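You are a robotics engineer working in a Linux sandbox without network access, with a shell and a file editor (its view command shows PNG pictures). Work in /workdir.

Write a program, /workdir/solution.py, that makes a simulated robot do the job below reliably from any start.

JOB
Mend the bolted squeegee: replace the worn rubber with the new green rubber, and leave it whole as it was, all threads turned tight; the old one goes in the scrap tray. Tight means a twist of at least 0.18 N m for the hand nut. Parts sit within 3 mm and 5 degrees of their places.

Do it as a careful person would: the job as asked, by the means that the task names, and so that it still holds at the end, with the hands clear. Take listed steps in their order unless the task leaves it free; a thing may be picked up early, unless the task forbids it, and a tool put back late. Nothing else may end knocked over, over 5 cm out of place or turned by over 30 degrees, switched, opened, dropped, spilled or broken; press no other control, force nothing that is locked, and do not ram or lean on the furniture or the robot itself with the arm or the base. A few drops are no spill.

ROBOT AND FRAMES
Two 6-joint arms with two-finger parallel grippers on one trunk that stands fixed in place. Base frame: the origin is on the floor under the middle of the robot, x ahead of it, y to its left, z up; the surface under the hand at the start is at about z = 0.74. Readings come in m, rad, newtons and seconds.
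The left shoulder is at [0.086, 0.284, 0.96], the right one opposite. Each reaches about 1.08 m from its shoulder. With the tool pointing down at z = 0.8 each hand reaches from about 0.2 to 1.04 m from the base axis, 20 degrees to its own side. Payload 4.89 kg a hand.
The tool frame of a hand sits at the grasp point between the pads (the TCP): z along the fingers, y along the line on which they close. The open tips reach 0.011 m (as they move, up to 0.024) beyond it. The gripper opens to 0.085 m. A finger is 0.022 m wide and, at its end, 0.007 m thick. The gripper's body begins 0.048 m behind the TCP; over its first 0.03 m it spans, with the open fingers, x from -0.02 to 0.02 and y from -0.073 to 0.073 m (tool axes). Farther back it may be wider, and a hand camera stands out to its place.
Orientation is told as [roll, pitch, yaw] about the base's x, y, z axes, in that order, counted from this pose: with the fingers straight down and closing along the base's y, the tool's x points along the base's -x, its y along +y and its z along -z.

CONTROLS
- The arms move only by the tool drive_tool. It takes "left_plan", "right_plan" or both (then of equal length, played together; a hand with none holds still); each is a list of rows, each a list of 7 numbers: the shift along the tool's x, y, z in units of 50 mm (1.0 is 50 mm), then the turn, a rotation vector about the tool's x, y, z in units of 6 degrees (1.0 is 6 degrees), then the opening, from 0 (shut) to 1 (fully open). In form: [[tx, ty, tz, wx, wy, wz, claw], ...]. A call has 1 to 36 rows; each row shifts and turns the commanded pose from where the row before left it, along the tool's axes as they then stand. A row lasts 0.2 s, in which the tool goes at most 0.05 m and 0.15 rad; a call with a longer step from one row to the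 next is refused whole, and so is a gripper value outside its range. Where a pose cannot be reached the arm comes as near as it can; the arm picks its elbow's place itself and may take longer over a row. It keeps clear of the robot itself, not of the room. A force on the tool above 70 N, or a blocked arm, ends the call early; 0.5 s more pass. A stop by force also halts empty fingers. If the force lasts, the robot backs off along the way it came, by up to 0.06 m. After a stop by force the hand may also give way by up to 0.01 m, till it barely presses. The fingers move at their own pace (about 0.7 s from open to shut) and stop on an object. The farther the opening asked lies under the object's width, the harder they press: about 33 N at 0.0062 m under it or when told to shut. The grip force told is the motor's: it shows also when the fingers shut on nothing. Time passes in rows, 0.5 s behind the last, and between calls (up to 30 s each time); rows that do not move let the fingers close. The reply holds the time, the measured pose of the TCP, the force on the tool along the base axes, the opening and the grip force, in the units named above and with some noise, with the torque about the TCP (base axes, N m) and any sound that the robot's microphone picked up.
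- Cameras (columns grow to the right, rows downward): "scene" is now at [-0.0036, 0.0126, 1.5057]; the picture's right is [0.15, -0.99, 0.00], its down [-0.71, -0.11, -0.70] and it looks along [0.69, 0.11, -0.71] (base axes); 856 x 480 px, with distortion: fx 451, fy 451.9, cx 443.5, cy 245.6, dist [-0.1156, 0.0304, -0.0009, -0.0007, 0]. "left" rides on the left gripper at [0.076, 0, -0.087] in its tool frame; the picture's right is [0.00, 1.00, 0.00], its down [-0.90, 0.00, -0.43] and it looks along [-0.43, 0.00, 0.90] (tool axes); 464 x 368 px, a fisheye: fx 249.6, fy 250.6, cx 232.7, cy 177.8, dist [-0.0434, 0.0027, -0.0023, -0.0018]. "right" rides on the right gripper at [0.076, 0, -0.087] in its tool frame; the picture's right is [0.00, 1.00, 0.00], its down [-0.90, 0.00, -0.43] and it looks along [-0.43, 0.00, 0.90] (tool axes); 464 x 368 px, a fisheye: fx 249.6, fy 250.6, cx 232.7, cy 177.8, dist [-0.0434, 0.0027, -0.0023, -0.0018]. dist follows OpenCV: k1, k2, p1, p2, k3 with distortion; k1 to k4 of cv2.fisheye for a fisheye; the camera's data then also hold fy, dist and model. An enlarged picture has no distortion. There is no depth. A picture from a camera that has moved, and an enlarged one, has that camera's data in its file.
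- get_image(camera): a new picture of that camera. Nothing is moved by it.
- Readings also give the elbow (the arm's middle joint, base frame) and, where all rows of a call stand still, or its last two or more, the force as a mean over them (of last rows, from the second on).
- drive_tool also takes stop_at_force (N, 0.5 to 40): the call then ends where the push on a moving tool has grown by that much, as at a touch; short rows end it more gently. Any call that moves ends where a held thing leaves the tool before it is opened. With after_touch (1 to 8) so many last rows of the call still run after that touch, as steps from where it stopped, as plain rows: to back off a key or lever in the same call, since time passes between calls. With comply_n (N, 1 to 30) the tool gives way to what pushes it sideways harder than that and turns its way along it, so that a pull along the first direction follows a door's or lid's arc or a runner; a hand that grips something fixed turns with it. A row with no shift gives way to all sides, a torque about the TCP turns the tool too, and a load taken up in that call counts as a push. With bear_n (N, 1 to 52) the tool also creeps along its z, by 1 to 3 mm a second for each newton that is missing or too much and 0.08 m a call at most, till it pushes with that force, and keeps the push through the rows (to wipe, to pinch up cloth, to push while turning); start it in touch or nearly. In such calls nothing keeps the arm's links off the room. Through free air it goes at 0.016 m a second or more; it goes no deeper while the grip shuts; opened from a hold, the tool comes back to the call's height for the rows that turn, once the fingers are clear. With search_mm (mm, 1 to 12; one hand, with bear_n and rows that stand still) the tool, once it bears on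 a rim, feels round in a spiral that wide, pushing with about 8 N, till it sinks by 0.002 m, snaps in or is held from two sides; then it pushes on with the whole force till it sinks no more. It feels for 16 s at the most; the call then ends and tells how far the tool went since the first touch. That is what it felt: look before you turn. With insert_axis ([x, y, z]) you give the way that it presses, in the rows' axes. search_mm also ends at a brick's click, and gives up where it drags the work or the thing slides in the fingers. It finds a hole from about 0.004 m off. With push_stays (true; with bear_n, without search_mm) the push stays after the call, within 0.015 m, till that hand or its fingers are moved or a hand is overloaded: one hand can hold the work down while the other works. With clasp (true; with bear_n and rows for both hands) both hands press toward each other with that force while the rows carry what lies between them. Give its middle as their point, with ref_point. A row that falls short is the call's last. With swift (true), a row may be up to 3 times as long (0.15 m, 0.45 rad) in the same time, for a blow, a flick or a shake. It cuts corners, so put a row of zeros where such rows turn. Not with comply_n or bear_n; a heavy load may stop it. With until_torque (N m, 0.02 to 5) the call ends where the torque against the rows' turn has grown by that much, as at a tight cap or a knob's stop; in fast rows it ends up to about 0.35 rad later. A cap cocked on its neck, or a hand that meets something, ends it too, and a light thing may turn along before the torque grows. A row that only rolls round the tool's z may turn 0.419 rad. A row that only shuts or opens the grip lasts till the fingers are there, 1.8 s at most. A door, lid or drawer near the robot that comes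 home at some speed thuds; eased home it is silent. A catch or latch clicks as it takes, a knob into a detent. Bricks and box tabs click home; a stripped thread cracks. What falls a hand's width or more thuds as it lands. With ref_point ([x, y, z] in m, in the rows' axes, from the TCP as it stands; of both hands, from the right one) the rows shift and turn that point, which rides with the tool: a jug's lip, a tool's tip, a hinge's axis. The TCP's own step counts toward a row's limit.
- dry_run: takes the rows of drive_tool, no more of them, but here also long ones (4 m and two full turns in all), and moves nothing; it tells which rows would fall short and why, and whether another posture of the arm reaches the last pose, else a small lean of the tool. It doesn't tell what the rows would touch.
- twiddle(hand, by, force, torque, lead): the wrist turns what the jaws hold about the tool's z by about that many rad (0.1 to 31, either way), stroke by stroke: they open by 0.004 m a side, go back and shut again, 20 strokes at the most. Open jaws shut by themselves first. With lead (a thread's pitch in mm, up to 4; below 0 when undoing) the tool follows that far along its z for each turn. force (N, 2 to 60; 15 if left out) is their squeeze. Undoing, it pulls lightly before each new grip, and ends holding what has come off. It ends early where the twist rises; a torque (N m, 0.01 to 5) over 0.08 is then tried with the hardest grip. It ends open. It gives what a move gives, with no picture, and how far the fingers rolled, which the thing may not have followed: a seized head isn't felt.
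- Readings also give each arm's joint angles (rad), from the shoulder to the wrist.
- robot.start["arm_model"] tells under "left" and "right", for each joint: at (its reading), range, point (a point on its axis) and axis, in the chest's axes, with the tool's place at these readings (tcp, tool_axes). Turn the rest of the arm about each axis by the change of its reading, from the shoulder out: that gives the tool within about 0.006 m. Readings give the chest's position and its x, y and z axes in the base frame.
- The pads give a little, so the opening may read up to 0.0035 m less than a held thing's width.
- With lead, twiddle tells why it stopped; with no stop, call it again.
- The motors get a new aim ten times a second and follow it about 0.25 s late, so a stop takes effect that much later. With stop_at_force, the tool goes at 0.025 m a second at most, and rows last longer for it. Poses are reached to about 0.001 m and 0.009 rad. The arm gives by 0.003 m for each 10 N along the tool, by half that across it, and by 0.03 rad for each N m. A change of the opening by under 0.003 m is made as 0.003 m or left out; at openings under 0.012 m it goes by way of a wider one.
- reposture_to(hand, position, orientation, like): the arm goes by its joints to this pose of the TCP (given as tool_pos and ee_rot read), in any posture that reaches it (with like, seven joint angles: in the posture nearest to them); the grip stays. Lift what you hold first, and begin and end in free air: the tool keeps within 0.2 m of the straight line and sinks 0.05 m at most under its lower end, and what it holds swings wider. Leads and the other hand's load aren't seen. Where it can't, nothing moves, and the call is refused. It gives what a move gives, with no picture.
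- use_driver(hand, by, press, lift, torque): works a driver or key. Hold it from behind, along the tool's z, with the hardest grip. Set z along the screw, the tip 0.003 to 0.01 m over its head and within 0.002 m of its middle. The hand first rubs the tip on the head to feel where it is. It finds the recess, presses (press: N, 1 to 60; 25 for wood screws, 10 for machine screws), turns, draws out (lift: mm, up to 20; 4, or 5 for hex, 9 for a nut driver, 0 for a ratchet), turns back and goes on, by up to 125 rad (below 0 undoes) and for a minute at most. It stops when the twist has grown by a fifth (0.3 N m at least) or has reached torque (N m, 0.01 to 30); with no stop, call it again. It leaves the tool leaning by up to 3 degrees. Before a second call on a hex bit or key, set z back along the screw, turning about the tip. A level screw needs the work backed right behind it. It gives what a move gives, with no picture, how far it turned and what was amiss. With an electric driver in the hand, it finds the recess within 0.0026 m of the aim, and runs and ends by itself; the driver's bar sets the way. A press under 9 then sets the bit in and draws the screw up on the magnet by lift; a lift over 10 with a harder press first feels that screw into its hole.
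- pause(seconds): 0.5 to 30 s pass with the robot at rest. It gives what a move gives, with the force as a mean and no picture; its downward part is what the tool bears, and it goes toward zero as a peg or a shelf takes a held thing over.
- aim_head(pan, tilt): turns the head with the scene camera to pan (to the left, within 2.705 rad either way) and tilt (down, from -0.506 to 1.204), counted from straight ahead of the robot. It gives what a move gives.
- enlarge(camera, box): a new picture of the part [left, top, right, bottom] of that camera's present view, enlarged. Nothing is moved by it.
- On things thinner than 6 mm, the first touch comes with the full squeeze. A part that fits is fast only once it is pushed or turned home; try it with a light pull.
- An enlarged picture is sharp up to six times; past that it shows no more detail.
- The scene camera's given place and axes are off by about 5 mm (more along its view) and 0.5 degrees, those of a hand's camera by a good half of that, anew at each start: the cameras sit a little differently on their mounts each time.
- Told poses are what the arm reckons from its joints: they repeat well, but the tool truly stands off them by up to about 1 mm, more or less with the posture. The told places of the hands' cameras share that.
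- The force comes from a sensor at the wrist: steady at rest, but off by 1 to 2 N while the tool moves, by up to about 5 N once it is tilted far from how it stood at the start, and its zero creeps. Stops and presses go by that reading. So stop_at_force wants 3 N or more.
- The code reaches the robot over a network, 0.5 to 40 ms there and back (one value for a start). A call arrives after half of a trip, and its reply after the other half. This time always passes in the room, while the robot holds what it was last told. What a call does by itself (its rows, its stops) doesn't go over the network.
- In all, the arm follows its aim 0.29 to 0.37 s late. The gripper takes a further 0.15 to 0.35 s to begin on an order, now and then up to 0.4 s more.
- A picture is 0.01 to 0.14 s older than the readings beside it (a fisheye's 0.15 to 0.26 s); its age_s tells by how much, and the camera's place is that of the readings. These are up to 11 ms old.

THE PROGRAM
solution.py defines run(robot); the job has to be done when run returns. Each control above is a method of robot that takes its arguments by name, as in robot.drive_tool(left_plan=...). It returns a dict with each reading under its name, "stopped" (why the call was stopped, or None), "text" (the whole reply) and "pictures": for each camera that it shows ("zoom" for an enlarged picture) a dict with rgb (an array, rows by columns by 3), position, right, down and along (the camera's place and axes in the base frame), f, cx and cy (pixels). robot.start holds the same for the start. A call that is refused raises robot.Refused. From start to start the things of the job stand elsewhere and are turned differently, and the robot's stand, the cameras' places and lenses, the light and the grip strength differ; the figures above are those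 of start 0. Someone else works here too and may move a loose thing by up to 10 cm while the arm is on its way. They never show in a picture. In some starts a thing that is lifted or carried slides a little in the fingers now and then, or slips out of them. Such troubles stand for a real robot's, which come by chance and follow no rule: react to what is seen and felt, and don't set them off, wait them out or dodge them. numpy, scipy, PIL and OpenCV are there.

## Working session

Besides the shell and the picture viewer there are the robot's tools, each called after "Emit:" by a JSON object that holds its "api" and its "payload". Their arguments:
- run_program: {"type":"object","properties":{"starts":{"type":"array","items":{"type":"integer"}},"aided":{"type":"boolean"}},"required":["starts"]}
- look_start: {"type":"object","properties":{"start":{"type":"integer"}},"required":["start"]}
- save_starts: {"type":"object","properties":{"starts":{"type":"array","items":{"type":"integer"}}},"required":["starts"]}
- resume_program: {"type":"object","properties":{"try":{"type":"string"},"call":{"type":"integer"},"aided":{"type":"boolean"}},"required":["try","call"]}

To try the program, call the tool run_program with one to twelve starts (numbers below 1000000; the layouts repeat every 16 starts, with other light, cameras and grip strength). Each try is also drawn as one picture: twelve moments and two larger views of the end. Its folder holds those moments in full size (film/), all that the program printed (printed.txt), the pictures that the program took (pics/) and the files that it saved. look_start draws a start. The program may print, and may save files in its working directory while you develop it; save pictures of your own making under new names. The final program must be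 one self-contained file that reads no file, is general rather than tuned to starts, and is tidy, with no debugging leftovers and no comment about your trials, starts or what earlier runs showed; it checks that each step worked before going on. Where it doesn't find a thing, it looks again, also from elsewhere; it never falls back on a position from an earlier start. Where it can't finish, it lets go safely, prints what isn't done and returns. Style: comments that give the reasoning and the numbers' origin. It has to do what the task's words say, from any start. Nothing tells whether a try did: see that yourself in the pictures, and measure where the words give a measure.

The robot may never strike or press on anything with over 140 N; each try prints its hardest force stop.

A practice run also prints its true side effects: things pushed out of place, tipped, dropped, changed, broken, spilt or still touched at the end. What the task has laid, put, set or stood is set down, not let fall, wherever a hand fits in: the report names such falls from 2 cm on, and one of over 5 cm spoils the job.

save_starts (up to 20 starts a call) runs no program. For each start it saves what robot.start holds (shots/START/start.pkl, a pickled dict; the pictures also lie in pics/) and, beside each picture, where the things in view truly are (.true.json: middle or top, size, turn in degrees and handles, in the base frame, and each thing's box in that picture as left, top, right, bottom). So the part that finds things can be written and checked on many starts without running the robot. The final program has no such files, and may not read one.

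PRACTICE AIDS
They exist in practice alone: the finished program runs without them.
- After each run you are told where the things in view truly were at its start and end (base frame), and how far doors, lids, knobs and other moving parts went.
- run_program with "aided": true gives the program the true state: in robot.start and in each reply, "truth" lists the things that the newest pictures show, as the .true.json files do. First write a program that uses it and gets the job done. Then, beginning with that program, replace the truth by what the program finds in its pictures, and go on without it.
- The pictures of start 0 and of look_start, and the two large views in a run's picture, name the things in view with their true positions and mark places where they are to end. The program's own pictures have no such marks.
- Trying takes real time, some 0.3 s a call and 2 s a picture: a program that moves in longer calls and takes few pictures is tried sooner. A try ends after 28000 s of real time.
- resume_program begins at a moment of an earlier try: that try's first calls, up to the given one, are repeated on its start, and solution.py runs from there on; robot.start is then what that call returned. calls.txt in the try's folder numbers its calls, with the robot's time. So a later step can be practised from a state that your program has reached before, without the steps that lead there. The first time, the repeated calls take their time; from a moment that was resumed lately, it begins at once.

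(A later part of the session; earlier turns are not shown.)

View /workdir/tmp/m0.png

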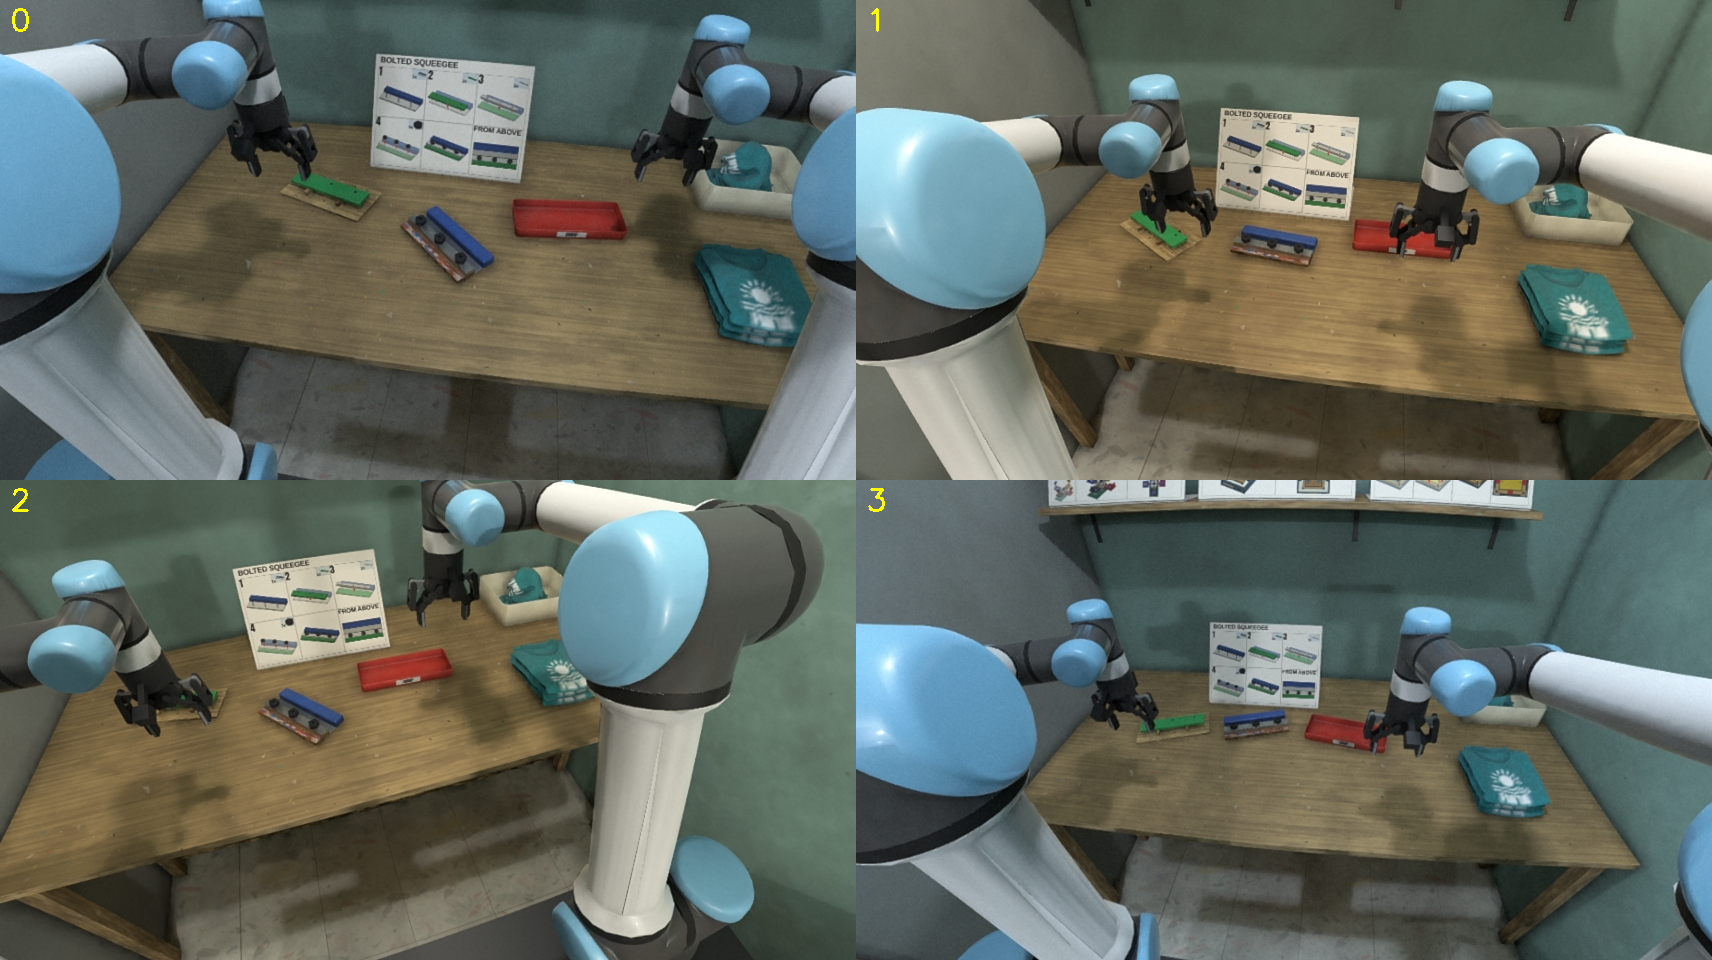

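View /workdir/tmp/m1.png

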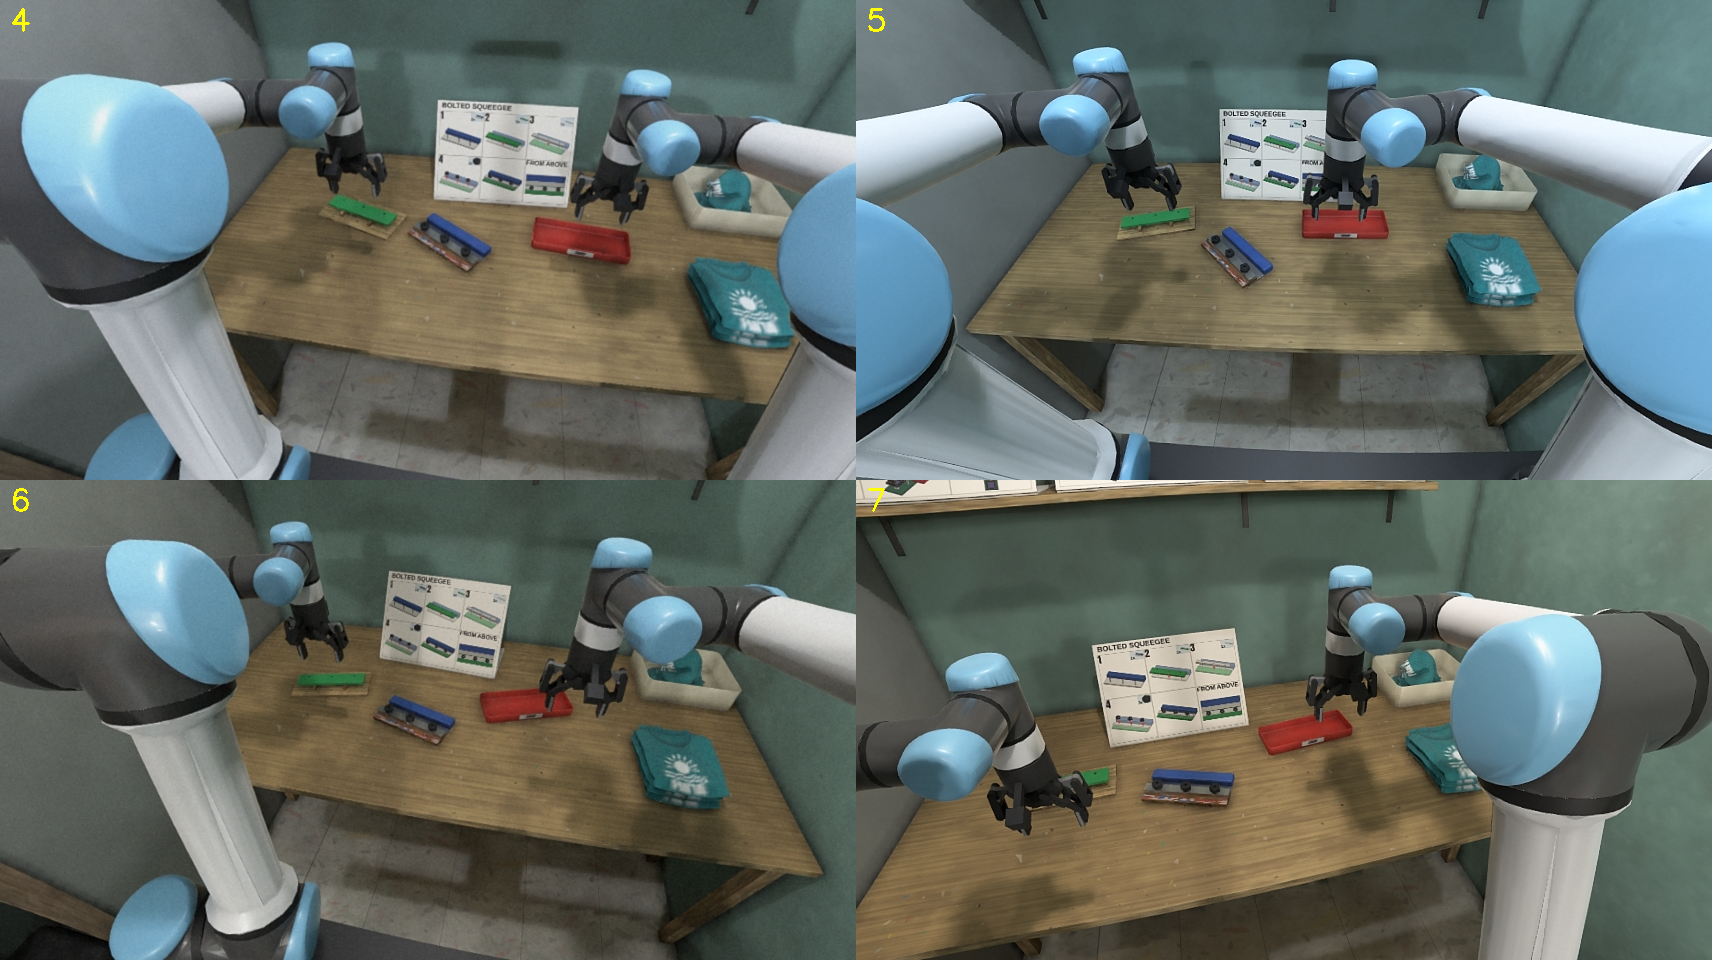

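View /workdir/tmp/m2.png

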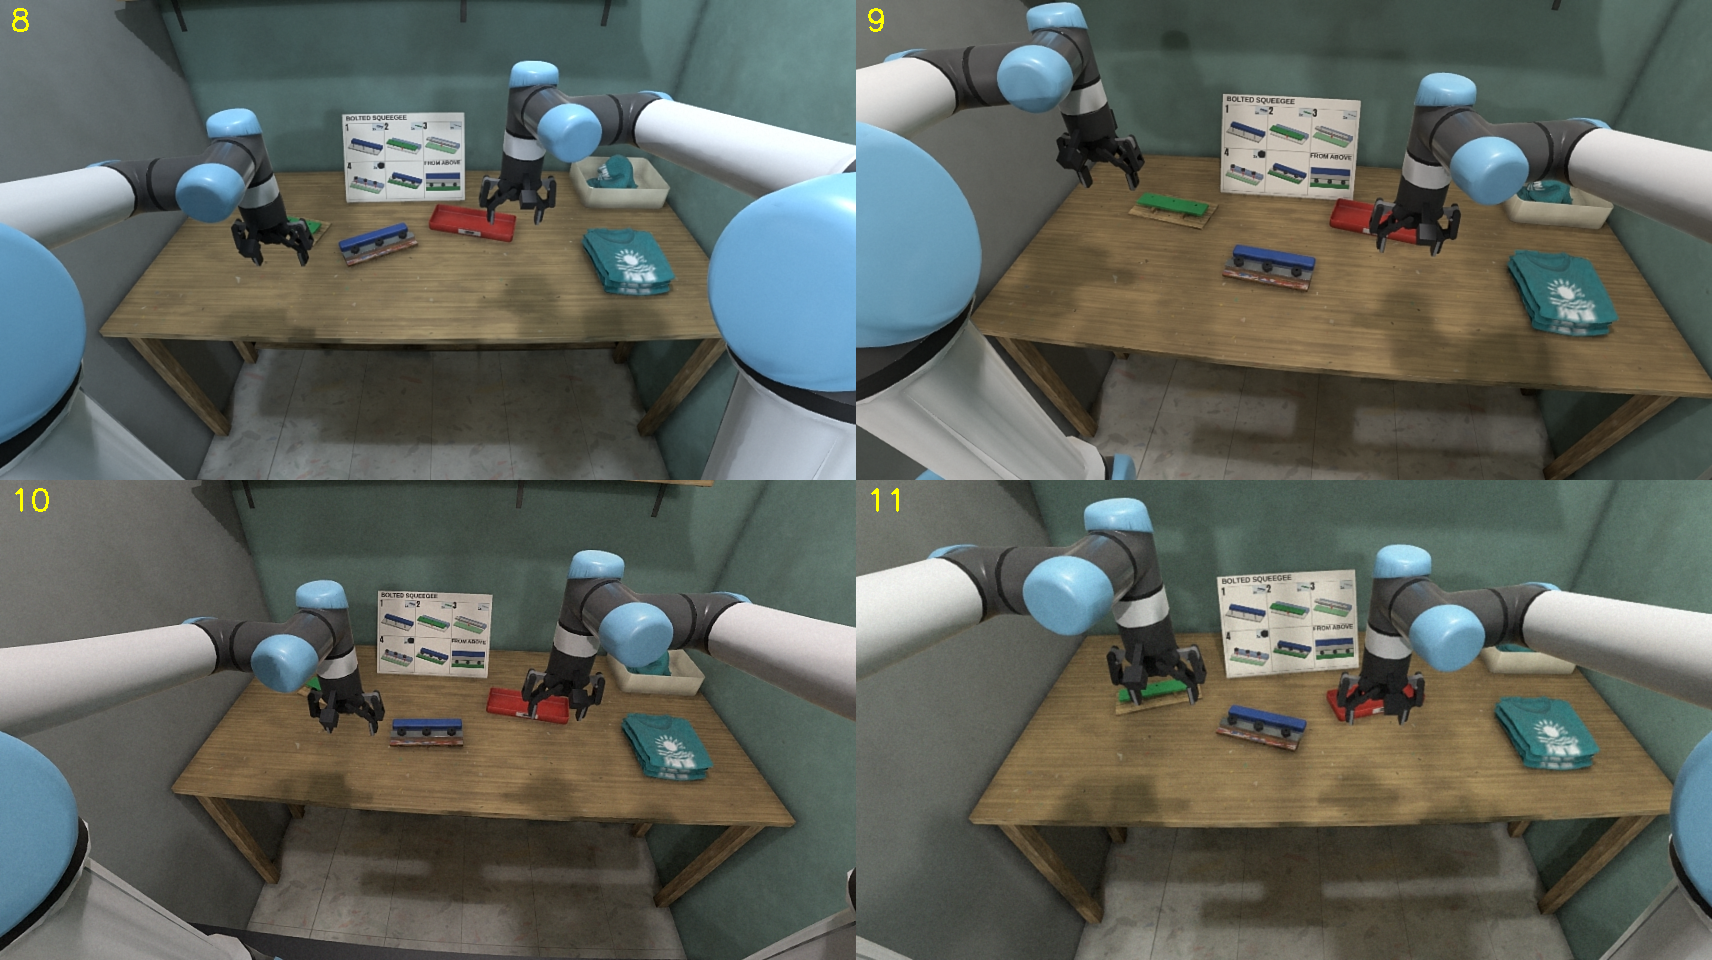

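View /workdir/tmp/m3.png

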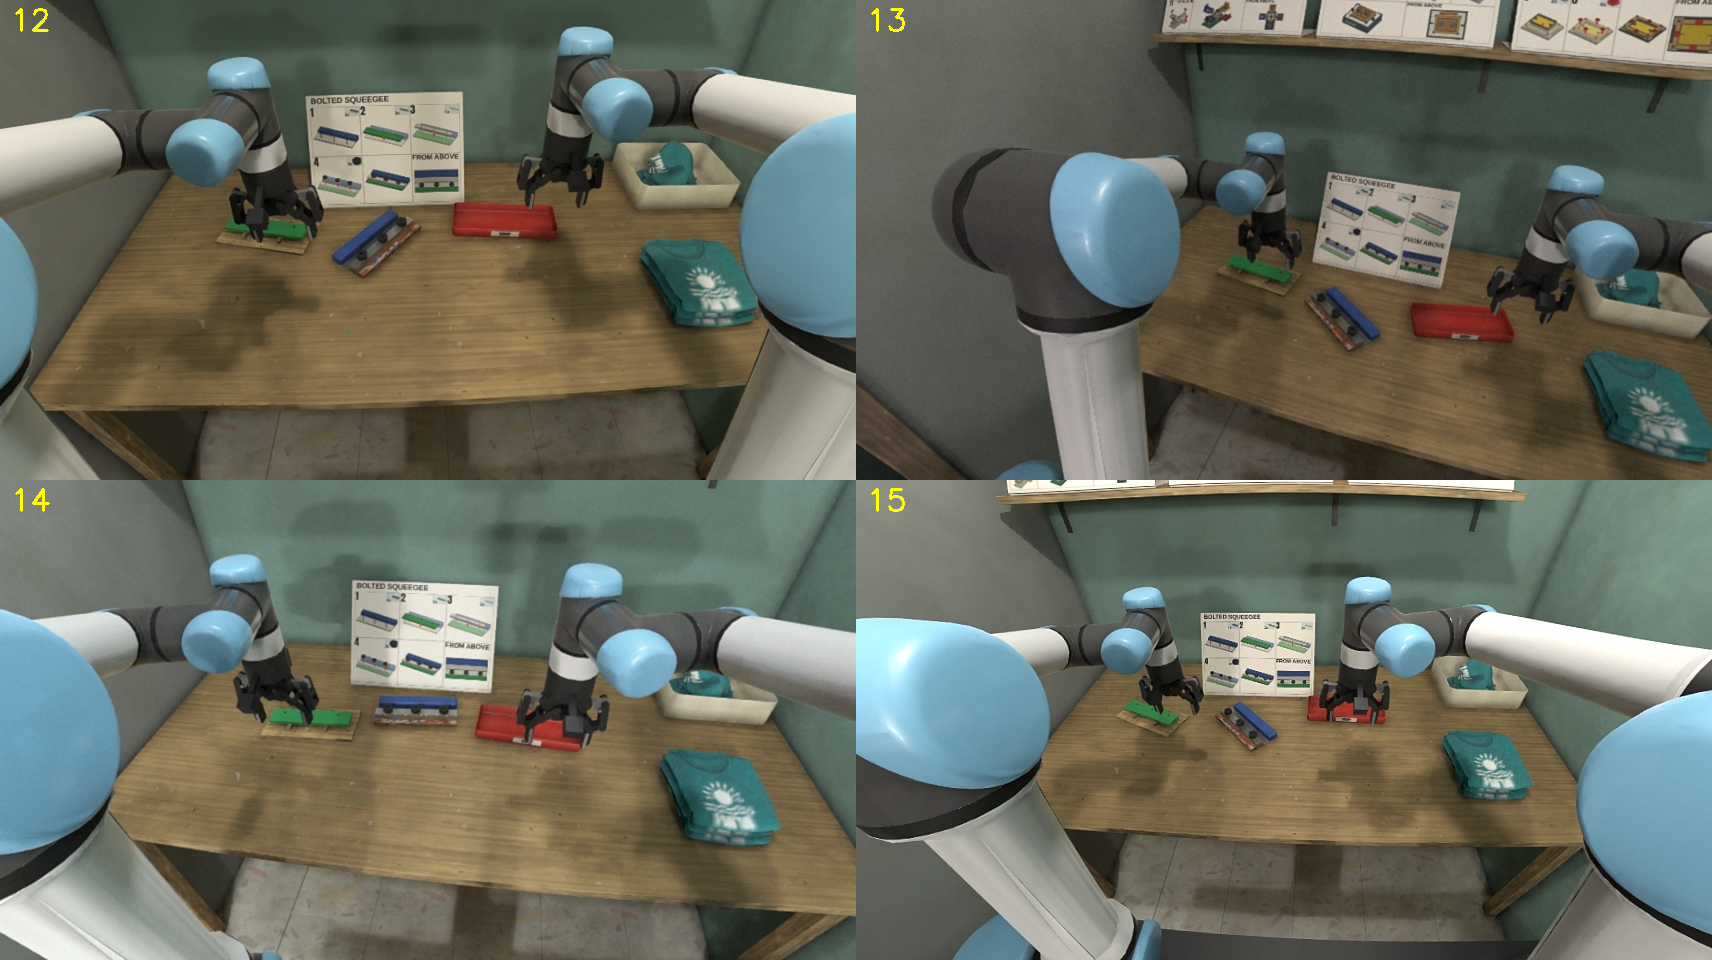

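```bash
cd /workdir; python3 -c "
import json,pickle
for i in range(16):
    d=pickle.load(open(f'shots/{i}/start.pkl','rb'))
    print('==',i,d['left_tool_pos'],d['left_ee_rot'],d['right_tool_pos'],d['right_ee_rot'],d['head pan, tilt'],d['chest position'])
    seen=set()
    for c in ('scene','left','right'):
      for t in json.load(open(f'shots/{i}/pics/000_{c}.true.json'))['things']:
        if 'centre' not in t: continue
        k=(t['name'],tuple(t['centre']))
        if k in seen: continue
        seen.add(k)
        print('  ',t['name'],t['centre'],t['size'],t['yaw'], '' if c=='scene' else c)
"
```

```text
== 0 [0.5892, 0.3836, 1.0257] [-0.002, 0.0, 0.0] [0.7341, -0.3195, 0.9837] [0.0, 0.0, 0.0] [0.152, 0.796] [0.0001, -0.0, 0.9602]
   squeegee handle [0.73, 0.096, 0.758] [0.22, 0.091, 0.036] -135.0 
   green rubber [0.863, 0.429, 0.765] [0.22, 0.05, 0.008] -108.0 
   clamp bar [0.71, 0.116, 0.76] [0.22, 0.024, 0.01] -135.0 
   hand nut [0.762, 0.169, 0.773] [0.026, 0.026, 0.016] -135.0 
   hand nut [0.71, 0.116, 0.773] [0.026, 0.026, 0.016] -135.0 
   hand nut [0.657, 0.063, 0.773] [0.026, 0.026, 0.016] -135.0 
   worn rubber [0.702, 0.124, 0.751] [0.22, 0.05, 0.008] -135.0 
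   scrap tray [0.841, -0.184, 0.755] [0.27, 0.11, 0.03] -84.0 
   folded teal t-shirt [0.655, -0.579, 0.792] [0.215, 0.244, 0.021] -90.0 
   folded teal t-shirt [0.662, -0.573, 0.771] [0.215, 0.244, 0.021] -89.0 
   folded teal t-shirt [0.654, -0.581, 0.75] [0.215, 0.244, 0.021] -91.0 
   spares board [0.863, 0.429, 0.75] [0.25, 0.12, 0.021] -108.0 
== 1 [0.6403, 0.3448, 0.9922] [0.0, 0.0, -0.002] [0.6129, -0.1261, 1.0122] [0.0, 0.002, -0.002] [0.155, 0.7] [-0.0001, 0.0, 0.96]
   squeegee handle [0.904, 0.218, 0.758] [0.22, 0.091, 0.036] -98.0 
   green rubber [0.911, 0.569, 0.765] [0.22, 0.05, 0.008] -123.0 
   clamp bar [0.876, 0.222, 0.76] [0.22, 0.024, 0.01] -98.0 
   hand nut [0.886, 0.297, 0.773] [0.026, 0.026, 0.016] -98.0 
   hand nut [0.876, 0.222, 0.773] [0.026, 0.026, 0.016] -98.0 
   hand nut [0.866, 0.148, 0.773] [0.026, 0.026, 0.016] -98.0 
   worn rubber [0.865, 0.224, 0.751] [0.22, 0.05, 0.008] -98.0 
   spares board [0.911, 0.569, 0.75] [0.25, 0.12, 0.021] -123.0 
   scrap tray [0.97, -0.127, 0.755] [0.27, 0.11, 0.03] -90.0 
== 2 [0.596, 0.2803, 1.0004] [0.0, 0.0, 0.0] [0.6816, -0.2562, 1.0566] [0.0, 0.002, 0.0] [-0.325, 0.824] [0.0002, -0.0002, 0.9602]
   squeegee handle [0.828, 0.097, 0.758] [0.22, 0.091, 0.036] -140.0 
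   green rubber [0.984, 0.442, 0.765] [0.22, 0.05, 0.008] -103.0 
   clamp bar [0.809, 0.119, 0.76] [0.22, 0.024, 0.01] -140.0 
   hand nut [0.867, 0.167, 0.773] [0.026, 0.026, 0.016] -140.0 
   hand nut [0.809, 0.119, 0.773] [0.026, 0.026, 0.016] -140.0 
   hand nut [0.752, 0.07, 0.773] [0.026, 0.026, 0.016] -140.0 
   worn rubber [0.802, 0.127, 0.751] [0.22, 0.05, 0.008] -140.0 
   scrap tray [0.912, -0.209, 0.755] [0.27, 0.11, 0.03] -93.0 
== 3 [0.5755, 0.4632, 1.0021] [0.0, 0.0, 0.0] [0.5403, -0.1475, 1.0137] [0.0, 0.0, 0.0] [0.094, 0.691] [-0.0001, 0.0001, 0.96]
   squeegee handle [0.915, 0.25, 0.758] [0.22, 0.091, 0.036] -73.0 
   green rubber [0.872, 0.538, 0.765] [0.22, 0.05, 0.008] -72.0 
   clamp bar [0.887, 0.242, 0.76] [0.22, 0.024, 0.01] -73.0 
   hand nut [0.865, 0.313, 0.773] [0.026, 0.026, 0.016] -73.0 
   hand nut [0.887, 0.242, 0.773] [0.026, 0.026, 0.016] -73.0 
   hand nut [0.909, 0.17, 0.773] [0.026, 0.026, 0.016] -73.0 
   worn rubber [0.877, 0.238, 0.751] [0.22, 0.05, 0.008] -73.0 
   spares board [0.872, 0.538, 0.75] [0.25, 0.12, 0.021] -72.0 
   scrap tray [0.886, -0.069, 0.755] [0.27, 0.11, 0.03] -101.0 
== 4 [0.6387, 0.314, 1.0024] [-0.002, 0.002, -0.002] [0.6552, -0.215, 0.9843] [0.0, 0.0, 0.0] [0.15, 0.784] [-0.0, -0.0001, 0.9599]
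   squeegee handle [0.775, 0.12, 0.758] [0.22, 0.091, 0.036] -123.0 
   green rubber [0.847, 0.402, 0.765] [0.22, 0.05, 0.008] -108.0 
   clamp bar [0.751, 0.136, 0.76] [0.22, 0.024, 0.01] -123.0 
   hand nut [0.793, 0.198, 0.773] [0.026, 0.026, 0.016] -123.0 
   hand nut [0.751, 0.136, 0.773] [0.026, 0.026, 0.016] -123.0 
   hand nut [0.71, 0.073, 0.773] [0.026, 0.026, 0.016] -123.0 
   worn rubber [0.742, 0.142, 0.751] [0.22, 0.05, 0.008] -123.0 
   scrap tray [0.825, -0.242, 0.755] [0.27, 0.11, 0.03] -96.0 
   spares board [0.847, 0.402, 0.75] [0.25, 0.12, 0.021] -108.0 
== 5 [0.5479, 0.3274, 1.0556] [0.002, 0.002, 0.002] [0.5574, -0.0652, 1.0305] [0.0, -0.002, 0.0] [0.042, 0.798] [-0.0001, -0.0, 0.96]
   squeegee handle [0.697, 0.201, 0.758] [0.22, 0.091, 0.036] -136.0 
   green rubber [0.834, 0.498, 0.765] [0.22, 0.05, 0.008] -76.0 
   clamp bar [0.677, 0.222, 0.76] [0.22, 0.024, 0.01] -136.0 
   hand nut [0.731, 0.274, 0.773] [0.026, 0.026, 0.016] -136.0 
   hand nut [0.677, 0.222, 0.773] [0.026, 0.026, 0.016] -136.0 
   hand nut [0.623, 0.17, 0.773] [0.026, 0.026, 0.016] -136.0 
   worn rubber [0.669, 0.23, 0.751] [0.22, 0.05, 0.008] -136.0 
   scrap tray [0.835, -0.116, 0.755] [0.27, 0.11, 0.03] -88.0 
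== 6 [0.6703, 0.4504, 1.0055] [0.0, 0.0, 0.0] [0.5463, -0.1259, 1.0483] [0.0, 0.0, 0.0] [0.188, 0.778] [-0.0, -0.0, 0.96]
   squeegee handle [0.762, 0.251, 0.758] [0.22, 0.091, 0.036] -109.0 
   green rubber [0.871, 0.565, 0.765] [0.22, 0.05, 0.008] -78.0 
   clamp bar [0.735, 0.26, 0.76] [0.22, 0.024, 0.01] -109.0 
   hand nut [0.759, 0.331, 0.773] [0.026, 0.026, 0.016] -109.0 
   hand nut [0.735, 0.26, 0.773] [0.026, 0.026, 0.016] -109.0 
   hand nut [0.711, 0.189, 0.773] [0.026, 0.026, 0.016] -109.0 
   worn rubber [0.724, 0.263, 0.751] [0.22, 0.05, 0.008] -109.0 
   spares board [0.871, 0.565, 0.75] [0.25, 0.12, 0.021] -78.0 
== 7 [0.5401, 0.253, 0.9908] [-0.002, 0.0, 0.0] [0.6903, -0.2996, 1.0203] [-0.002, 0.0, -0.002] [-0.265, 0.627] [-0.0001, 0.0001, 0.9599]
   squeegee handle [0.837, 0.044, 0.758] [0.22, 0.091, 0.036] -109.0 
   green rubber [0.908, 0.365, 0.765] [0.22, 0.05, 0.008] -87.0 
   clamp bar [0.81, 0.053, 0.76] [0.22, 0.024, 0.01] -109.0 
   hand nut [0.834, 0.124, 0.773] [0.026, 0.026, 0.016] -109.0 
   hand nut [0.81, 0.053, 0.773] [0.026, 0.026, 0.016] -109.0 
   hand nut [0.786, -0.018, 0.773] [0.026, 0.026, 0.016] -109.0 
   worn rubber [0.8, 0.057, 0.751] [0.22, 0.05, 0.008] -109.0 
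   scrap tray [0.982, -0.309, 0.755] [0.27, 0.11, 0.03] -83.0 
   folded teal t-shirt [0.755, -0.679, 0.792] [0.215, 0.244, 0.021] -90.0 
== 8 [0.5535, 0.328, 1.0018] [0.0, 0.0, 0.0] [0.6254, -0.1399, 1.0481] [0.0, 0.002, 0.0] [0.007, 0.709] [-0.0001, -0.0001, 0.9598]
   squeegee handle [0.901, 0.208, 0.758] [0.22, 0.091, 0.036] -64.0 
   green rubber [0.983, 0.509, 0.765] [0.22, 0.05, 0.008] -106.0 
   clamp bar [0.876, 0.195, 0.76] [0.22, 0.024, 0.01] -64.0 
   hand nut [0.842, 0.263, 0.773] [0.026, 0.026, 0.016] -64.0 
   hand nut [0.876, 0.195, 0.773] [0.026, 0.026, 0.016] -64.0 
   hand nut [0.909, 0.128, 0.773] [0.026, 0.026, 0.016] -64.0 
   worn rubber [0.866, 0.191, 0.751] [0.22, 0.05, 0.008] -64.0 
== 9 [0.5864, 0.4174, 1.089] [0.0, 0.0, 0.0] [0.5448, -0.1333, 1.0204] [0.0, -0.002, -0.002] [0.096, 0.761] [0.0, -0.0, 0.9599]
   squeegee handle [0.733, 0.15, 0.758] [0.22, 0.091, 0.036] -97.0 
   green rubber [0.94, 0.481, 0.765] [0.22, 0.05, 0.008] -100.0 
   clamp bar [0.705, 0.154, 0.76] [0.22, 0.024, 0.01] -97.0 
   hand nut [0.714, 0.228, 0.773] [0.026, 0.026, 0.016] -97.0 
   hand nut [0.705, 0.154, 0.773] [0.026, 0.026, 0.016] -97.0 
   hand nut [0.695, 0.079, 0.773] [0.026, 0.026, 0.016] -97.0 
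   worn rubber [0.694, 0.155, 0.751] [0.22, 0.05, 0.008] -97.0 
== 10 [0.5123, 0.226, 1.0084] [-0.002, 0.0, 0.001] [0.5286, -0.1864, 1.0615] [0.002, 0.0, 0.0] [0.065, 0.756] [-0.0, 0.0001, 0.9601]
   squeegee handle [0.783, 0.102, 0.758] [0.22, 0.091, 0.036] -86.0 
   green rubber [0.952, 0.454, 0.765] [0.22, 0.05, 0.008] -115.0 
   clamp bar [0.754, 0.1, 0.76] [0.22, 0.024, 0.01] -86.0 
   hand nut [0.749, 0.175, 0.773] [0.026, 0.026, 0.016] -86.0 
   hand nut [0.754, 0.1, 0.773] [0.026, 0.026, 0.016] -86.0 
   hand nut [0.76, 0.025, 0.773] [0.026, 0.026, 0.016] -86.0 
   worn rubber [0.743, 0.099, 0.751] [0.22, 0.05, 0.008] -86.0 
== 11 [0.5195, 0.2096, 1.0826] [0.0, 0.0, 0.0] [0.5402, -0.1508, 1.0146] [0.0, -0.002, 0.0] [-0.017, 0.757] [0.0, -0.0, 0.9601]
   squeegee handle [0.801, 0.08, 0.758] [0.22, 0.091, 0.036] -108.0 
   green rubber [0.947, 0.401, 0.765] [0.22, 0.05, 0.008] -73.0 
   clamp bar [0.774, 0.089, 0.76] [0.22, 0.024, 0.01] -108.0 
   hand nut [0.797, 0.16, 0.773] [0.026, 0.026, 0.016] -108.0 
   hand nut [0.774, 0.089, 0.773] [0.026, 0.026, 0.016] -108.0 
   hand nut [0.75, 0.018, 0.773] [0.026, 0.026, 0.016] -108.0 
   worn rubber [0.763, 0.092, 0.751] [0.22, 0.05, 0.008] -108.0 
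== 12 [0.5863, 0.2426, 1.0026] [0.0, 0.0, 0.0] [0.6342, -0.239, 1.0193] [-0.002, 0.0, 0.001] [-0.051, 0.74] [-0.0001, -0.0, 0.96]
   squeegee handle [0.842, 0.129, 0.758] [0.22, 0.091, 0.036] -38.0 
   green rubber [0.891, 0.414, 0.765] [0.22, 0.05, 0.008] -103.0 
   clamp bar [0.825, 0.106, 0.76] [0.22, 0.024, 0.01] -38.0 
   hand nut [0.765, 0.152, 0.773] [0.026, 0.026, 0.016] -38.0 
   hand nut [0.825, 0.106, 0.773] [0.026, 0.026, 0.016] -38.0 
   hand nut [0.884, 0.06, 0.773] [0.026, 0.026, 0.016] -38.0 
   worn rubber [0.818, 0.097, 0.751] [0.22, 0.05, 0.008] -38.0 
   scrap tray [0.9, -0.208, 0.755] [0.27, 0.11, 0.03] -96.0 
   spares board [0.891, 0.414, 0.75] [0.25, 0.12, 0.021] -103.0 
== 13 [0.6711, 0.3212, 0.9832] [0.0, 0.0, 0.0] [0.6395, -0.2145, 1.0056] [0.0, 0.0, 0.0] [0.321, 0.6] [0.0001, -0.0, 0.9599]
   squeegee handle [0.784, 0.157, 0.758] [0.22, 0.091, 0.036] -131.0 
   green rubber [0.89, 0.46, 0.765] [0.22, 0.05, 0.008] -98.0 
   clamp bar [0.763, 0.175, 0.76] [0.22, 0.024, 0.01] -131.0 
   hand nut [0.812, 0.232, 0.773] [0.026, 0.026, 0.016] -131.0 
   hand nut [0.763, 0.175, 0.773] [0.026, 0.026, 0.016] -131.0 
   hand nut [0.713, 0.119, 0.773] [0.026, 0.026, 0.016] -131.0 
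   worn rubber [0.755, 0.183, 0.751] [0.22, 0.05, 0.008] -131.0 
   scrap tray [0.855, -0.161, 0.755] [0.27, 0.11, 0.03] -78.0 
   spares board [0.89, 0.46, 0.75] [0.25, 0.12, 0.021] -98.0 
   folded teal t-shirt [0.705, -0.579, 0.792] [0.215, 0.244, 0.021] -90.0 
   folded teal t-shirt [0.712, -0.573, 0.771] [0.215, 0.244, 0.021] -89.0 
== 14 [0.5515, 0.3844, 0.9919] [0.0, 0.0, 0.0] [0.5482, -0.1135, 0.9982] [0.0, 0.0, 0.002] [0.133, 0.744] [-0.0001, 0.0, 0.9601]
   squeegee handle [0.888, 0.199, 0.758] [0.22, 0.091, 0.036] -85.0 
   green rubber [0.805, 0.475, 0.765] [0.22, 0.05, 0.008] -87.0 
   clamp bar [0.86, 0.197, 0.76] [0.22, 0.024, 0.01] -85.0 
   hand nut [0.854, 0.272, 0.773] [0.026, 0.026, 0.016] -85.0 
   hand nut [0.86, 0.197, 0.773] [0.026, 0.026, 0.016] -85.0 
   hand nut [0.866, 0.122, 0.773] [0.026, 0.026, 0.016] -85.0 
   worn rubber [0.849, 0.196, 0.751] [0.22, 0.05, 0.008] -85.0 
   spares board [0.805, 0.475, 0.75] [0.25, 0.12, 0.021] -87.0 
   scrap tray [0.843, -0.104, 0.755] [0.27, 0.11, 0.03] -95.0 
== 15 [0.6106, 0.3354, 0.9852] [0.0, 0.0, 0.0] [0.5532, -0.0897, 1.0234] [0.0, 0.0, 0.0] [0.047, 0.75] [0.0, -0.0001, 0.9599]
   squeegee handle [0.815, 0.215, 0.758] [0.22, 0.091, 0.036] -137.0 
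   green rubber [0.848, 0.57, 0.765] [0.22, 0.05, 0.008] -112.0 
   clamp bar [0.796, 0.236, 0.76] [0.22, 0.024, 0.01] -137.0 
   hand nut [0.851, 0.287, 0.773] [0.026, 0.026, 0.016] -137.0 
   hand nut [0.796, 0.236, 0.773] [0.026, 0.026, 0.016] -137.0 
   hand nut [0.741, 0.184, 0.773] [0.026, 0.026, 0.016] -137.0 
   worn rubber [0.788, 0.244, 0.751] [0.22, 0.05, 0.008] -137.0 
   spares board [0.848, 0.57, 0.75] [0.25, 0.12, 0.021] -112.0 
   scrap tray [0.9, -0.121, 0.755] [0.27, 0.11, 0.03] -92.0 
```

```bash
cd /workdir; cat > lib0.py <<'EOF'
import numpy as np, cv2, pickle, math
from scipy.spatial.transform import Rotation as Rot
R0=np.diag([-1.,1.,-1.])
def rot_of(rpy): return Rot.from_euler('xyz',rpy).as_matrix()@R0
def down(yaw,pitch=0,roll=0): return rot_of([roll,pitch,yaw])
class Arm:
    def __init__(s,robot,side):
        s.r=robot; s.side=side; s.take(robot.start); s.claw=s.gap/0.085
        s.claw=min(1,s.claw)
    def take(s,d):
        s.d=d; s.p=np.array(d[s.side+'_tool_pos']); s.R=rot_of(d[s.side+'_ee_rot']); s.gap=d[s.side+'_finger_gap']; s.f=np.array(d[s.side+'_force']); s.t=np.array(d[s.side+'_torque'])
    def rows(s,p,R,step=0.04,astep=0.14,claw=None,n=None):
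        claw=s.claw if claw is None else claw
        dp=np.array(p)-s.p; rv=Rot.from_matrix(s.R.T@R).as_rotvec()
        if n is None: n=max(1,int(math.ceil(max(np.linalg.norm(dp)/step,np.linalg.norm(rv)/astep))))
        out=[];Rc=s.R.copy()
        for i in range(n):
            out.append([*(Rc.T@dp/n/0.05),*(rv/n/math.radians(6)),claw]); Rc=Rc@Rot.from_rotvec(rv/n).as_matrix()
        return [[float(v) for v in r] for r in out]
    def drive(s,rows,**kw):
        d=s.r.drive_tool(**{s.side+'_plan':rows},**kw); s.take(d); s.claw=rows[-1][6]; return d
    def go(s,p,R=None,step=0.04,claw=None,n=None,**kw):
        R=s.R if R is None else R
        d=s.drive(s.rows(p,R,step,claw=claw,n=n),**kw)
        print(s.side,'go',np.round(p,4),'->',s.p,d[s.side+'_ee_rot'],'f',s.f,'t',s.t,'gap',s.gap,d['stopped'],list(d.get('pictures',{})))
        return d
    def grip(s,w,**kw):
        d=s.drive([[0,0,0,0,0,0,w/0.085]],**kw); print('grip',w,s.gap,d[s.side+'_grip_force'],s.f,s.t); return d
def thing(d,name): return [t for t in d['truth'] if t['name']==name and 'centre' in t]
EOF
cat > body.py <<'EOF'
def run(robot):
    print(robot.start['truth'])
    L=Arm(robot,'left')
    d=robot.enlarge(camera='scene',box=[360,45,545,190])
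    print(d['text'], d.keys())
    robot.enlarge(camera='scene',box=[385,195,515,290])
    robot.enlarge(camera='scene',box=[270,160,390,230])
    bar=thing(robot.start,'clamp bar')[0]; g=thing(robot.start,'green rubber')[0]
    c=np.array(bar['centre']); yaw=math.radians(bar['yaw']+90)
    d=L.go([0.85,0.12,0.98],down(0,-0.7)); print(d['text'])
    robot.get_image(camera='left')
    robot.enlarge(camera='left',box=[100,60,360,260])
    L.go([0.75,0.12,0.98],down(0))
    for dyaw in (0,math.pi/2):
        for h in (0.12,0.05):
            L.go(c+[0,0,h],down(yaw+dyaw)); d=robot.get_image(camera='left')
            robot.enlarge(camera='left',box=[132,80,332,280])
    print(d['truth'])
    L.go(c+[0,0,0.15],down(0))
    c=np.array(g['centre']); yaw=math.radians(g['yaw']+90)
    L.go(c+[0,0,0.15],down(0))
    for dyaw in (0,math.pi/2):
        for h in (0.12,0.05):
            L.go(c+[0,0,h],down(yaw+dyaw)); robot.get_image(camera='left')
            robot.enlarge(camera='left',box=[132,80,332,280])
    L.go(c+[0,0,0.15])
EOF
cat lib0.py body.py > solution.py
```

```text
(no output)
```

Emit:
{"api": "run_program", "payload": {"starts": [0], "aided": true}}

```text
start 0: the program ran to its end; ended at 25 s after 34 calls; force stops 0; side effects: none; picture: runs/002_start0/film.png
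truly, at the start (base frame, m): squeegee handle middle [0.73, 0.096, 0.758], turned -135.0 degrees; green rubber middle [0.863, 0.429, 0.765], turned -108.0 degrees; clamp bar middle [0.71, 0.116, 0.76], turned -135.0 degrees; hand nut middle [0.762, 0.169, 0.773], turned -135.0 degrees; hand nut middle [0.71, 0.116, 0.773], turned -135.0 degrees; hand nut middle [0.657, 0.063, 0.773], turned -135.0 degrees; worn rubber middle [0.702, 0.124, 0.751], turned -135.0 degrees; scrap tray top [0.841, -0.184, 0.744], turned -84.0 degrees; scrap tray middle [0.841, -0.184, 0.755], turned -84.0 degrees; folded teal t-shirt middle [0.655, -0.579, 0.792], turned -90.0 degrees; folded teal t-shirt middle [0.662, -0.573, 0.771], turned -89.0 degrees; folded teal t-shirt middle [0.654, -0.581, 0.75], turned -91.0 degrees; spares board middle [0.863, 0.429, 0.75], turned -108.0 degrees
truly, at the end (base frame, m): squeegee handle middle [0.73, 0.096, 0.758], turned -135.0 degrees; green rubber middle [0.863, 0.429, 0.765], turned -108.0 degrees; clamp bar middle [0.71, 0.116, 0.76], turned -135.0 degrees; hand nut middle [0.762, 0.169, 0.773], turned -135.0 degrees; hand nut middle [0.71, 0.116, 0.773], turned -135.0 degrees; hand nut middle [0.657, 0.063, 0.773], turned -135.0 degrees; worn rubber middle [0.702, 0.124, 0.751], turned -135.0 degrees; scrap tray top [0.841, -0.184, 0.744], turned -84.0 degrees; spares board middle [0.863, 0.429, 0.75], turned -108.0 degrees; scrap tray middle [0.841, -0.184, 0.755], turned -84.0 degrees; folded teal t-shirt middle [0.655, -0.579, 0.792], turned -90.0 degrees; folded teal t-shirt middle [0.662, -0.573, 0.771], turned -89.0 degrees; folded teal t-shirt middle [0.654, -0.581, 0.75], turned -91.0 degrees; squeegee leaflet middle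 [1.084, 0.142, 0.873], turned -92.0 degrees
': [0.755, 0.765]}, {'name': 'hand nut', 'centre': [0.762, 0.169, 0.773], 'size': [0.026, 0.026, 0.016], 'yaw': -135.0, 'tilt': 0, 'foot_top_z': [0.765, 0.781]}, {'name': 'hand nut', 'centre': [0.71, 0.116, 0.773], 'size': [0.026, 0.026, 0.016], 'yaw': -135.0, 'tilt': 0, 'foot_top_z': [0.765, 0.781]}, {'name': 'hand nut', 'centre': [0.657, 0.063, 0.773], 'size': [0.026, 0.026, 0.016], 'yaw': -135.0, 'tilt': 0, 'foot_top_z': [0.765, 0.781]}, {'name': 'worn rubber', 'centre': [0.702, 0.124, 0.751], 'size': [0.22, 0.05, 0.008], 'yaw': -135.0, 'tilt': 0, 'foot_top_z': [0.747, 0.755]}, {'name': 'scrap tray', 'top': [0.841, -0.184, 0.744], 'size': [0.264, 0.104], 'yaw': -84.0}, {'name': 'scrap tray', 'centre': [0.841, -0.184, 0.755], 'size': [0.27, 0.11, 0.03], 'yaw': -84.0, 'tilt': 0, 'foot_top_z': [0.74, 0.77]}, {'name': 'folded teal t-shirt', 'centre': [0.655, -0.579, 0.792], 'size': [0.215, 0.244, 0.021], 'yaw': -90.0, 'tilt': 0, 'foot_top_z': [0.781, 0.802]}, {'name': 'folded teal t-shirt', 'centre': [0.662, -0.573, 0.771], 'size': [0.215, 0.244, 0.021], 'yaw': -89.0, 'tilt': 0, 'foot_top_z': [0.759, 0.783]}, {'name': 'spares board', 'centre': [0.863, 0.429, 0.75], 'size': [0.25, 0.12, 0.021], 'yaw': -108.0, 'tilt': 0, 'foot_top_z': [0.74, 0.761]}, {'name': 'folded teal t-shirt', 'centre': [0.654, -0.581, 0.75], 'size': [0.215, 0.244, 0.021], 'yaw': -91.0, 'tilt': 0, 'foot_top_z': [0.738, 0.762]}, {'name': 'squeegee leaflet', 'centre': [1.084, 0.142, 0.873], 'size': [0.42, 0.193, 0.265], 'yaw': -92.0, 'tilt': 0, 'foot_top_z': [0.74, 1.005]}]
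left go [0.71  0.116 0.91 ] -> [0.7096 0.1162 0.9097] [-0.005, -0.002, 0.0] f [ 0.2  0.2 -0.5] t [-0.03  0.03 -0.01] gap 0.0851 None []
left go [0.863 0.429 0.915] -> [0.8619 0.4297 0.916 ] [0.002, 0.0, 0.004] f [ 0.  -0.1 -0.5] t [ 0.02 -0.01  0.  ] gap 0.0851 None []
left go [0.863 0.429 0.885] -> [0.8629 0.4287 0.8851] [0.003, 0.0, -0.314] f [0.  0.  0.3] t [0. 0. 0.] gap 0.0851 None []
left go [0.863 0.429 0.815] -> [0.8629 0.4288 0.815 ] [0.002, 0.002, -0.318] f [-0.1  0.   0.4] t [ 0.01 -0.02  0.  ] gap 0.0851 None []
left go [0.863 0.429 0.885] -> [0.8627 0.4286 0.8849] [0.002, 0.003, 1.258] f [-0.5  0.1 -0.2] t [-0.02 -0.08  0.  ] gap 0.0851 None []
left go [0.863 0.429 0.815] -> [0.8633 0.4292 0.8145] [-0.006, 0.0, 1.255] f [-0.3  0.   0.5] t [ 0.01 -0.04  0.  ] gap 0.0851 None []
left go [0.863 0.429 0.915] -> [0.8634 0.4296 0.9156] [-0.006, 0.0, 1.257] f [ 0.3 -0.3 -0.6] t [0.05 0.04 0.  ] gap 0.0851 None []
```

```bash
cd /workdir; ls runs/002_start0 runs/002_start0/pics; head -c 5000 runs/002_start0/printed.txt | tail -c 2800; cat runs/002_start0/calls.txt | cut -c1-150; cat runs/002_start0/pics/001*.json
```

```text
runs/002_start0:
calls.txt
film
film.png
pics
printed.txt
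solution.py

runs/002_start0/pics:
000_left.json
000_left.png
000_right.json
000_right.png
000_scene.json
000_scene.png
001_zoom.json
001_zoom.png
002_zoom.json
002_zoom.png
003_zoom.json
003_zoom.png
005_left.json
005_left.png
006_zoom.json
006_zoom.png
010_left.json
010_left.png
011_zoom.json
011_zoom.png
013_left.json
013_left.png
014_zoom.json
014_zoom.png
016_left.json
016_left.png
017_zoom.json
017_zoom.png
020_left.json
020_left.png
021_zoom.json
021_zoom.png
026_left.json
026_left.png
027_zoom.json
027_zoom.png
029_left.json
029_left.png
030_zoom.json
030_zoom.png
032_left.json
032_left.png
033_zoom.json
033_zoom.png
036_left.json
036_left.png
037_zoom.json
037_zoom.png
orce: [-1.1, 1.1, 1.5]
left_torque: [-0.13, 0.07, -0.1]
left_finger_gap: 0.0851
left_grip_force: 0.0
left_joint angles: [0.251, 0.681, 0.0, 1.389, 2.752, 1.735, 0.195]
left_elbow: [0.3168, 0.3469, 1.2899]
right_tool_pos: [0.734, -0.3196, 0.9837]
right_ee_rot: [0.0, 0.0, 0.0]
right_force: [0.2, -0.2, -0.3]
right_torque: [0.02, 0.03, 0.0]
right_finger_gap: 0.0851
right_grip_force: 0.1
right_joint angles: [-0.051, 0.471, 0.0, 1.393, 1.864, 1.571, -0.049]
right_elbow: [0.2531, -0.423, 1.3388]
left joints allow a turn about the tool's z of: [3.142, -2.793]
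chest position: [0.0001, -0.0001, 0.9602]
chest axes: [[1.0, -0.0001, 0.0], [0.0001, 1.0, 0.0], [0.0, 0.0, 1.0]]
head pan, tilt: [0.152, 0.796]
left go [0.75 0.12 0.98] -> [0.7494 0.1195 0.9794] [-0.005, -0.005, -0.004] f [ 0.2  0.  -0.8] t [ 0.    0.04 -0.01] gap 0.0851 None []
left go [0.71  0.116 0.88 ] -> [0.7099 0.117  0.8801] [0.0, 0.003, -0.787] f [-0.3  0.6  0. ] t [-0.09 -0.04  0.  ] gap 0.0851 None []
left go [0.71  0.116 0.81 ] -> [0.7099 0.116  0.8098] [0.0, 0.005, -0.787] f [-0.4  0.6  0. ] t [-0.09 -0.06  0.01] gap 0.0851 None []
left go [0.71  0.116 0.88 ] -> [0.7102 0.1163 0.88  ] [0.0, 0.002, 0.792] f [-0.2 -0.2 -0.8] t [ 0.03 -0.03  0.  ] gap 0.0851 None []
left go [0.71  0.116 0.81 ] -> [0.7108 0.1162 0.8102] [-0.002, -0.003, 0.782] f [-0.6  0.2  0.7] t [-0.03 -0.09  0.  ] gap 0.0851 None []
[{'name': 'squeegee handle', 'centre': [0.73, 0.096, 0.758], 'size': [0.22, 0.091, 0.036], 'yaw': -135.0, 'tilt': 0, 'foot_top_z': [0.74, 0.776]}, {'name': 'green rubber', 'centre': [0.863, 0.429, 0.765], 'size': [0.22, 0.05, 0.008], 'yaw': -108.0, 'tilt': 0, 'foot_top_z': [0.761, 0.769]}, {'name': 'clamp bar', 'centre': [0.71, 0.116, 0.76], 'size': [0.22, 0.024, 0.01], 'yaw': -135.0, 'tilt': 0, 'foot_top_z': [0.755, 0.765]}, {'name': 'hand nut', 'centre': [0.762, 0.169, 0.773], 'size': [0.026, 0.026, 0.016], 'yaw': -135.0, 'tilt': 0, 'foot_top_z': [0.765, 0.781]}, {'name': 'hand nut', 'centre': [0.71, 0.116, 0.773], 'size': [0.026, 0.026, 0.016], 'yaw': -135.0, 'tilt': 0, 'foot_top_z': [0.765, 0.781]}, {'name': 'hand nut', 'centre': [0.657, 0.063, 0.773], 'size': [0.026, 0.026, 0.016], 'yaw': -135.0, 'tilt': 0, 'foot_top_z': [0.765, 0.781]}, {'name': 'worn rubber', 'centre': [0.702, 0.124, 0.751], 'size': [0.22, 0.05, 0.008], 'yaw': -135.0, 'tilt': 0, 'foot_top_z':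 [0.747, 0.755]}, {'name': 'scrap tray', 'top': [0.841, -0.184, 0.744], 'size': [0.264, 0.104], 'yaw': -84.0}, {'name': 'scrap tray', 'centre': [0.841, -0.184, 0.755], 'size': [0.27, 0.11, 0.03], 'yaw': -84.0, 'tilt': 0, 'foot_top_z': [0.74, 0.77]}, {'name': 'folded teal t-shirt', 'centre': [0.655, -0.579, 0.792], 'size': [0.215, 0.244, 0.021], 'yaw': -90.0, 'tilt': 0, 'foot_top_z': [0.781, 0.802]}, {'name': 'folded teal t-shirt', 'cent1 0.1 s enlarge
2 0.1 s enlarge
3 0.2 s enlarge
4 2.9 s drive_tool
5 2.9 s get_image
6 2.9 s enlarge
7 4.8 s drive_tool
8 6.7 s drive_tool
9 6.7 s get_image
10 6.8 s enlarge
11 7.8 s drive_tool
12 7.9 s get_image
13 7.9 s enlarge
14 11.0 s drive_tool
15 11.0 s get_image
16 11.1 s enlarge
17 12.1 s drive_tool
18 12.2 s get_image
19 12.2 s enlarge
20 14.1 s drive_tool
21 16.6 s drive_tool
22 17.8 s drive_tool
23 17.9 s get_image
24 17.9 s enlarge
25 19.0 s drive_tool
26 19.0 s get_image
27 19.1 s enlarge
28 22.1 s drive_tool
29 22.2 s get_image
30 22.2 s enlarge
31 23.3 s drive_tool
32 23.3 s get_image
33 23.4 s enlarge
34 24.6 s drive_tool
{"position": [-0.0036, 0.0126, 1.5057], "right": [0.1518, -0.9884, 0.0], "down": [-0.7058, -0.1084, -0.7], "along": [0.6919, 0.1063, -0.7141], "f": 1438.6, "cx": 397.9, "cy": 656.4, "age_s": 0.08}
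```

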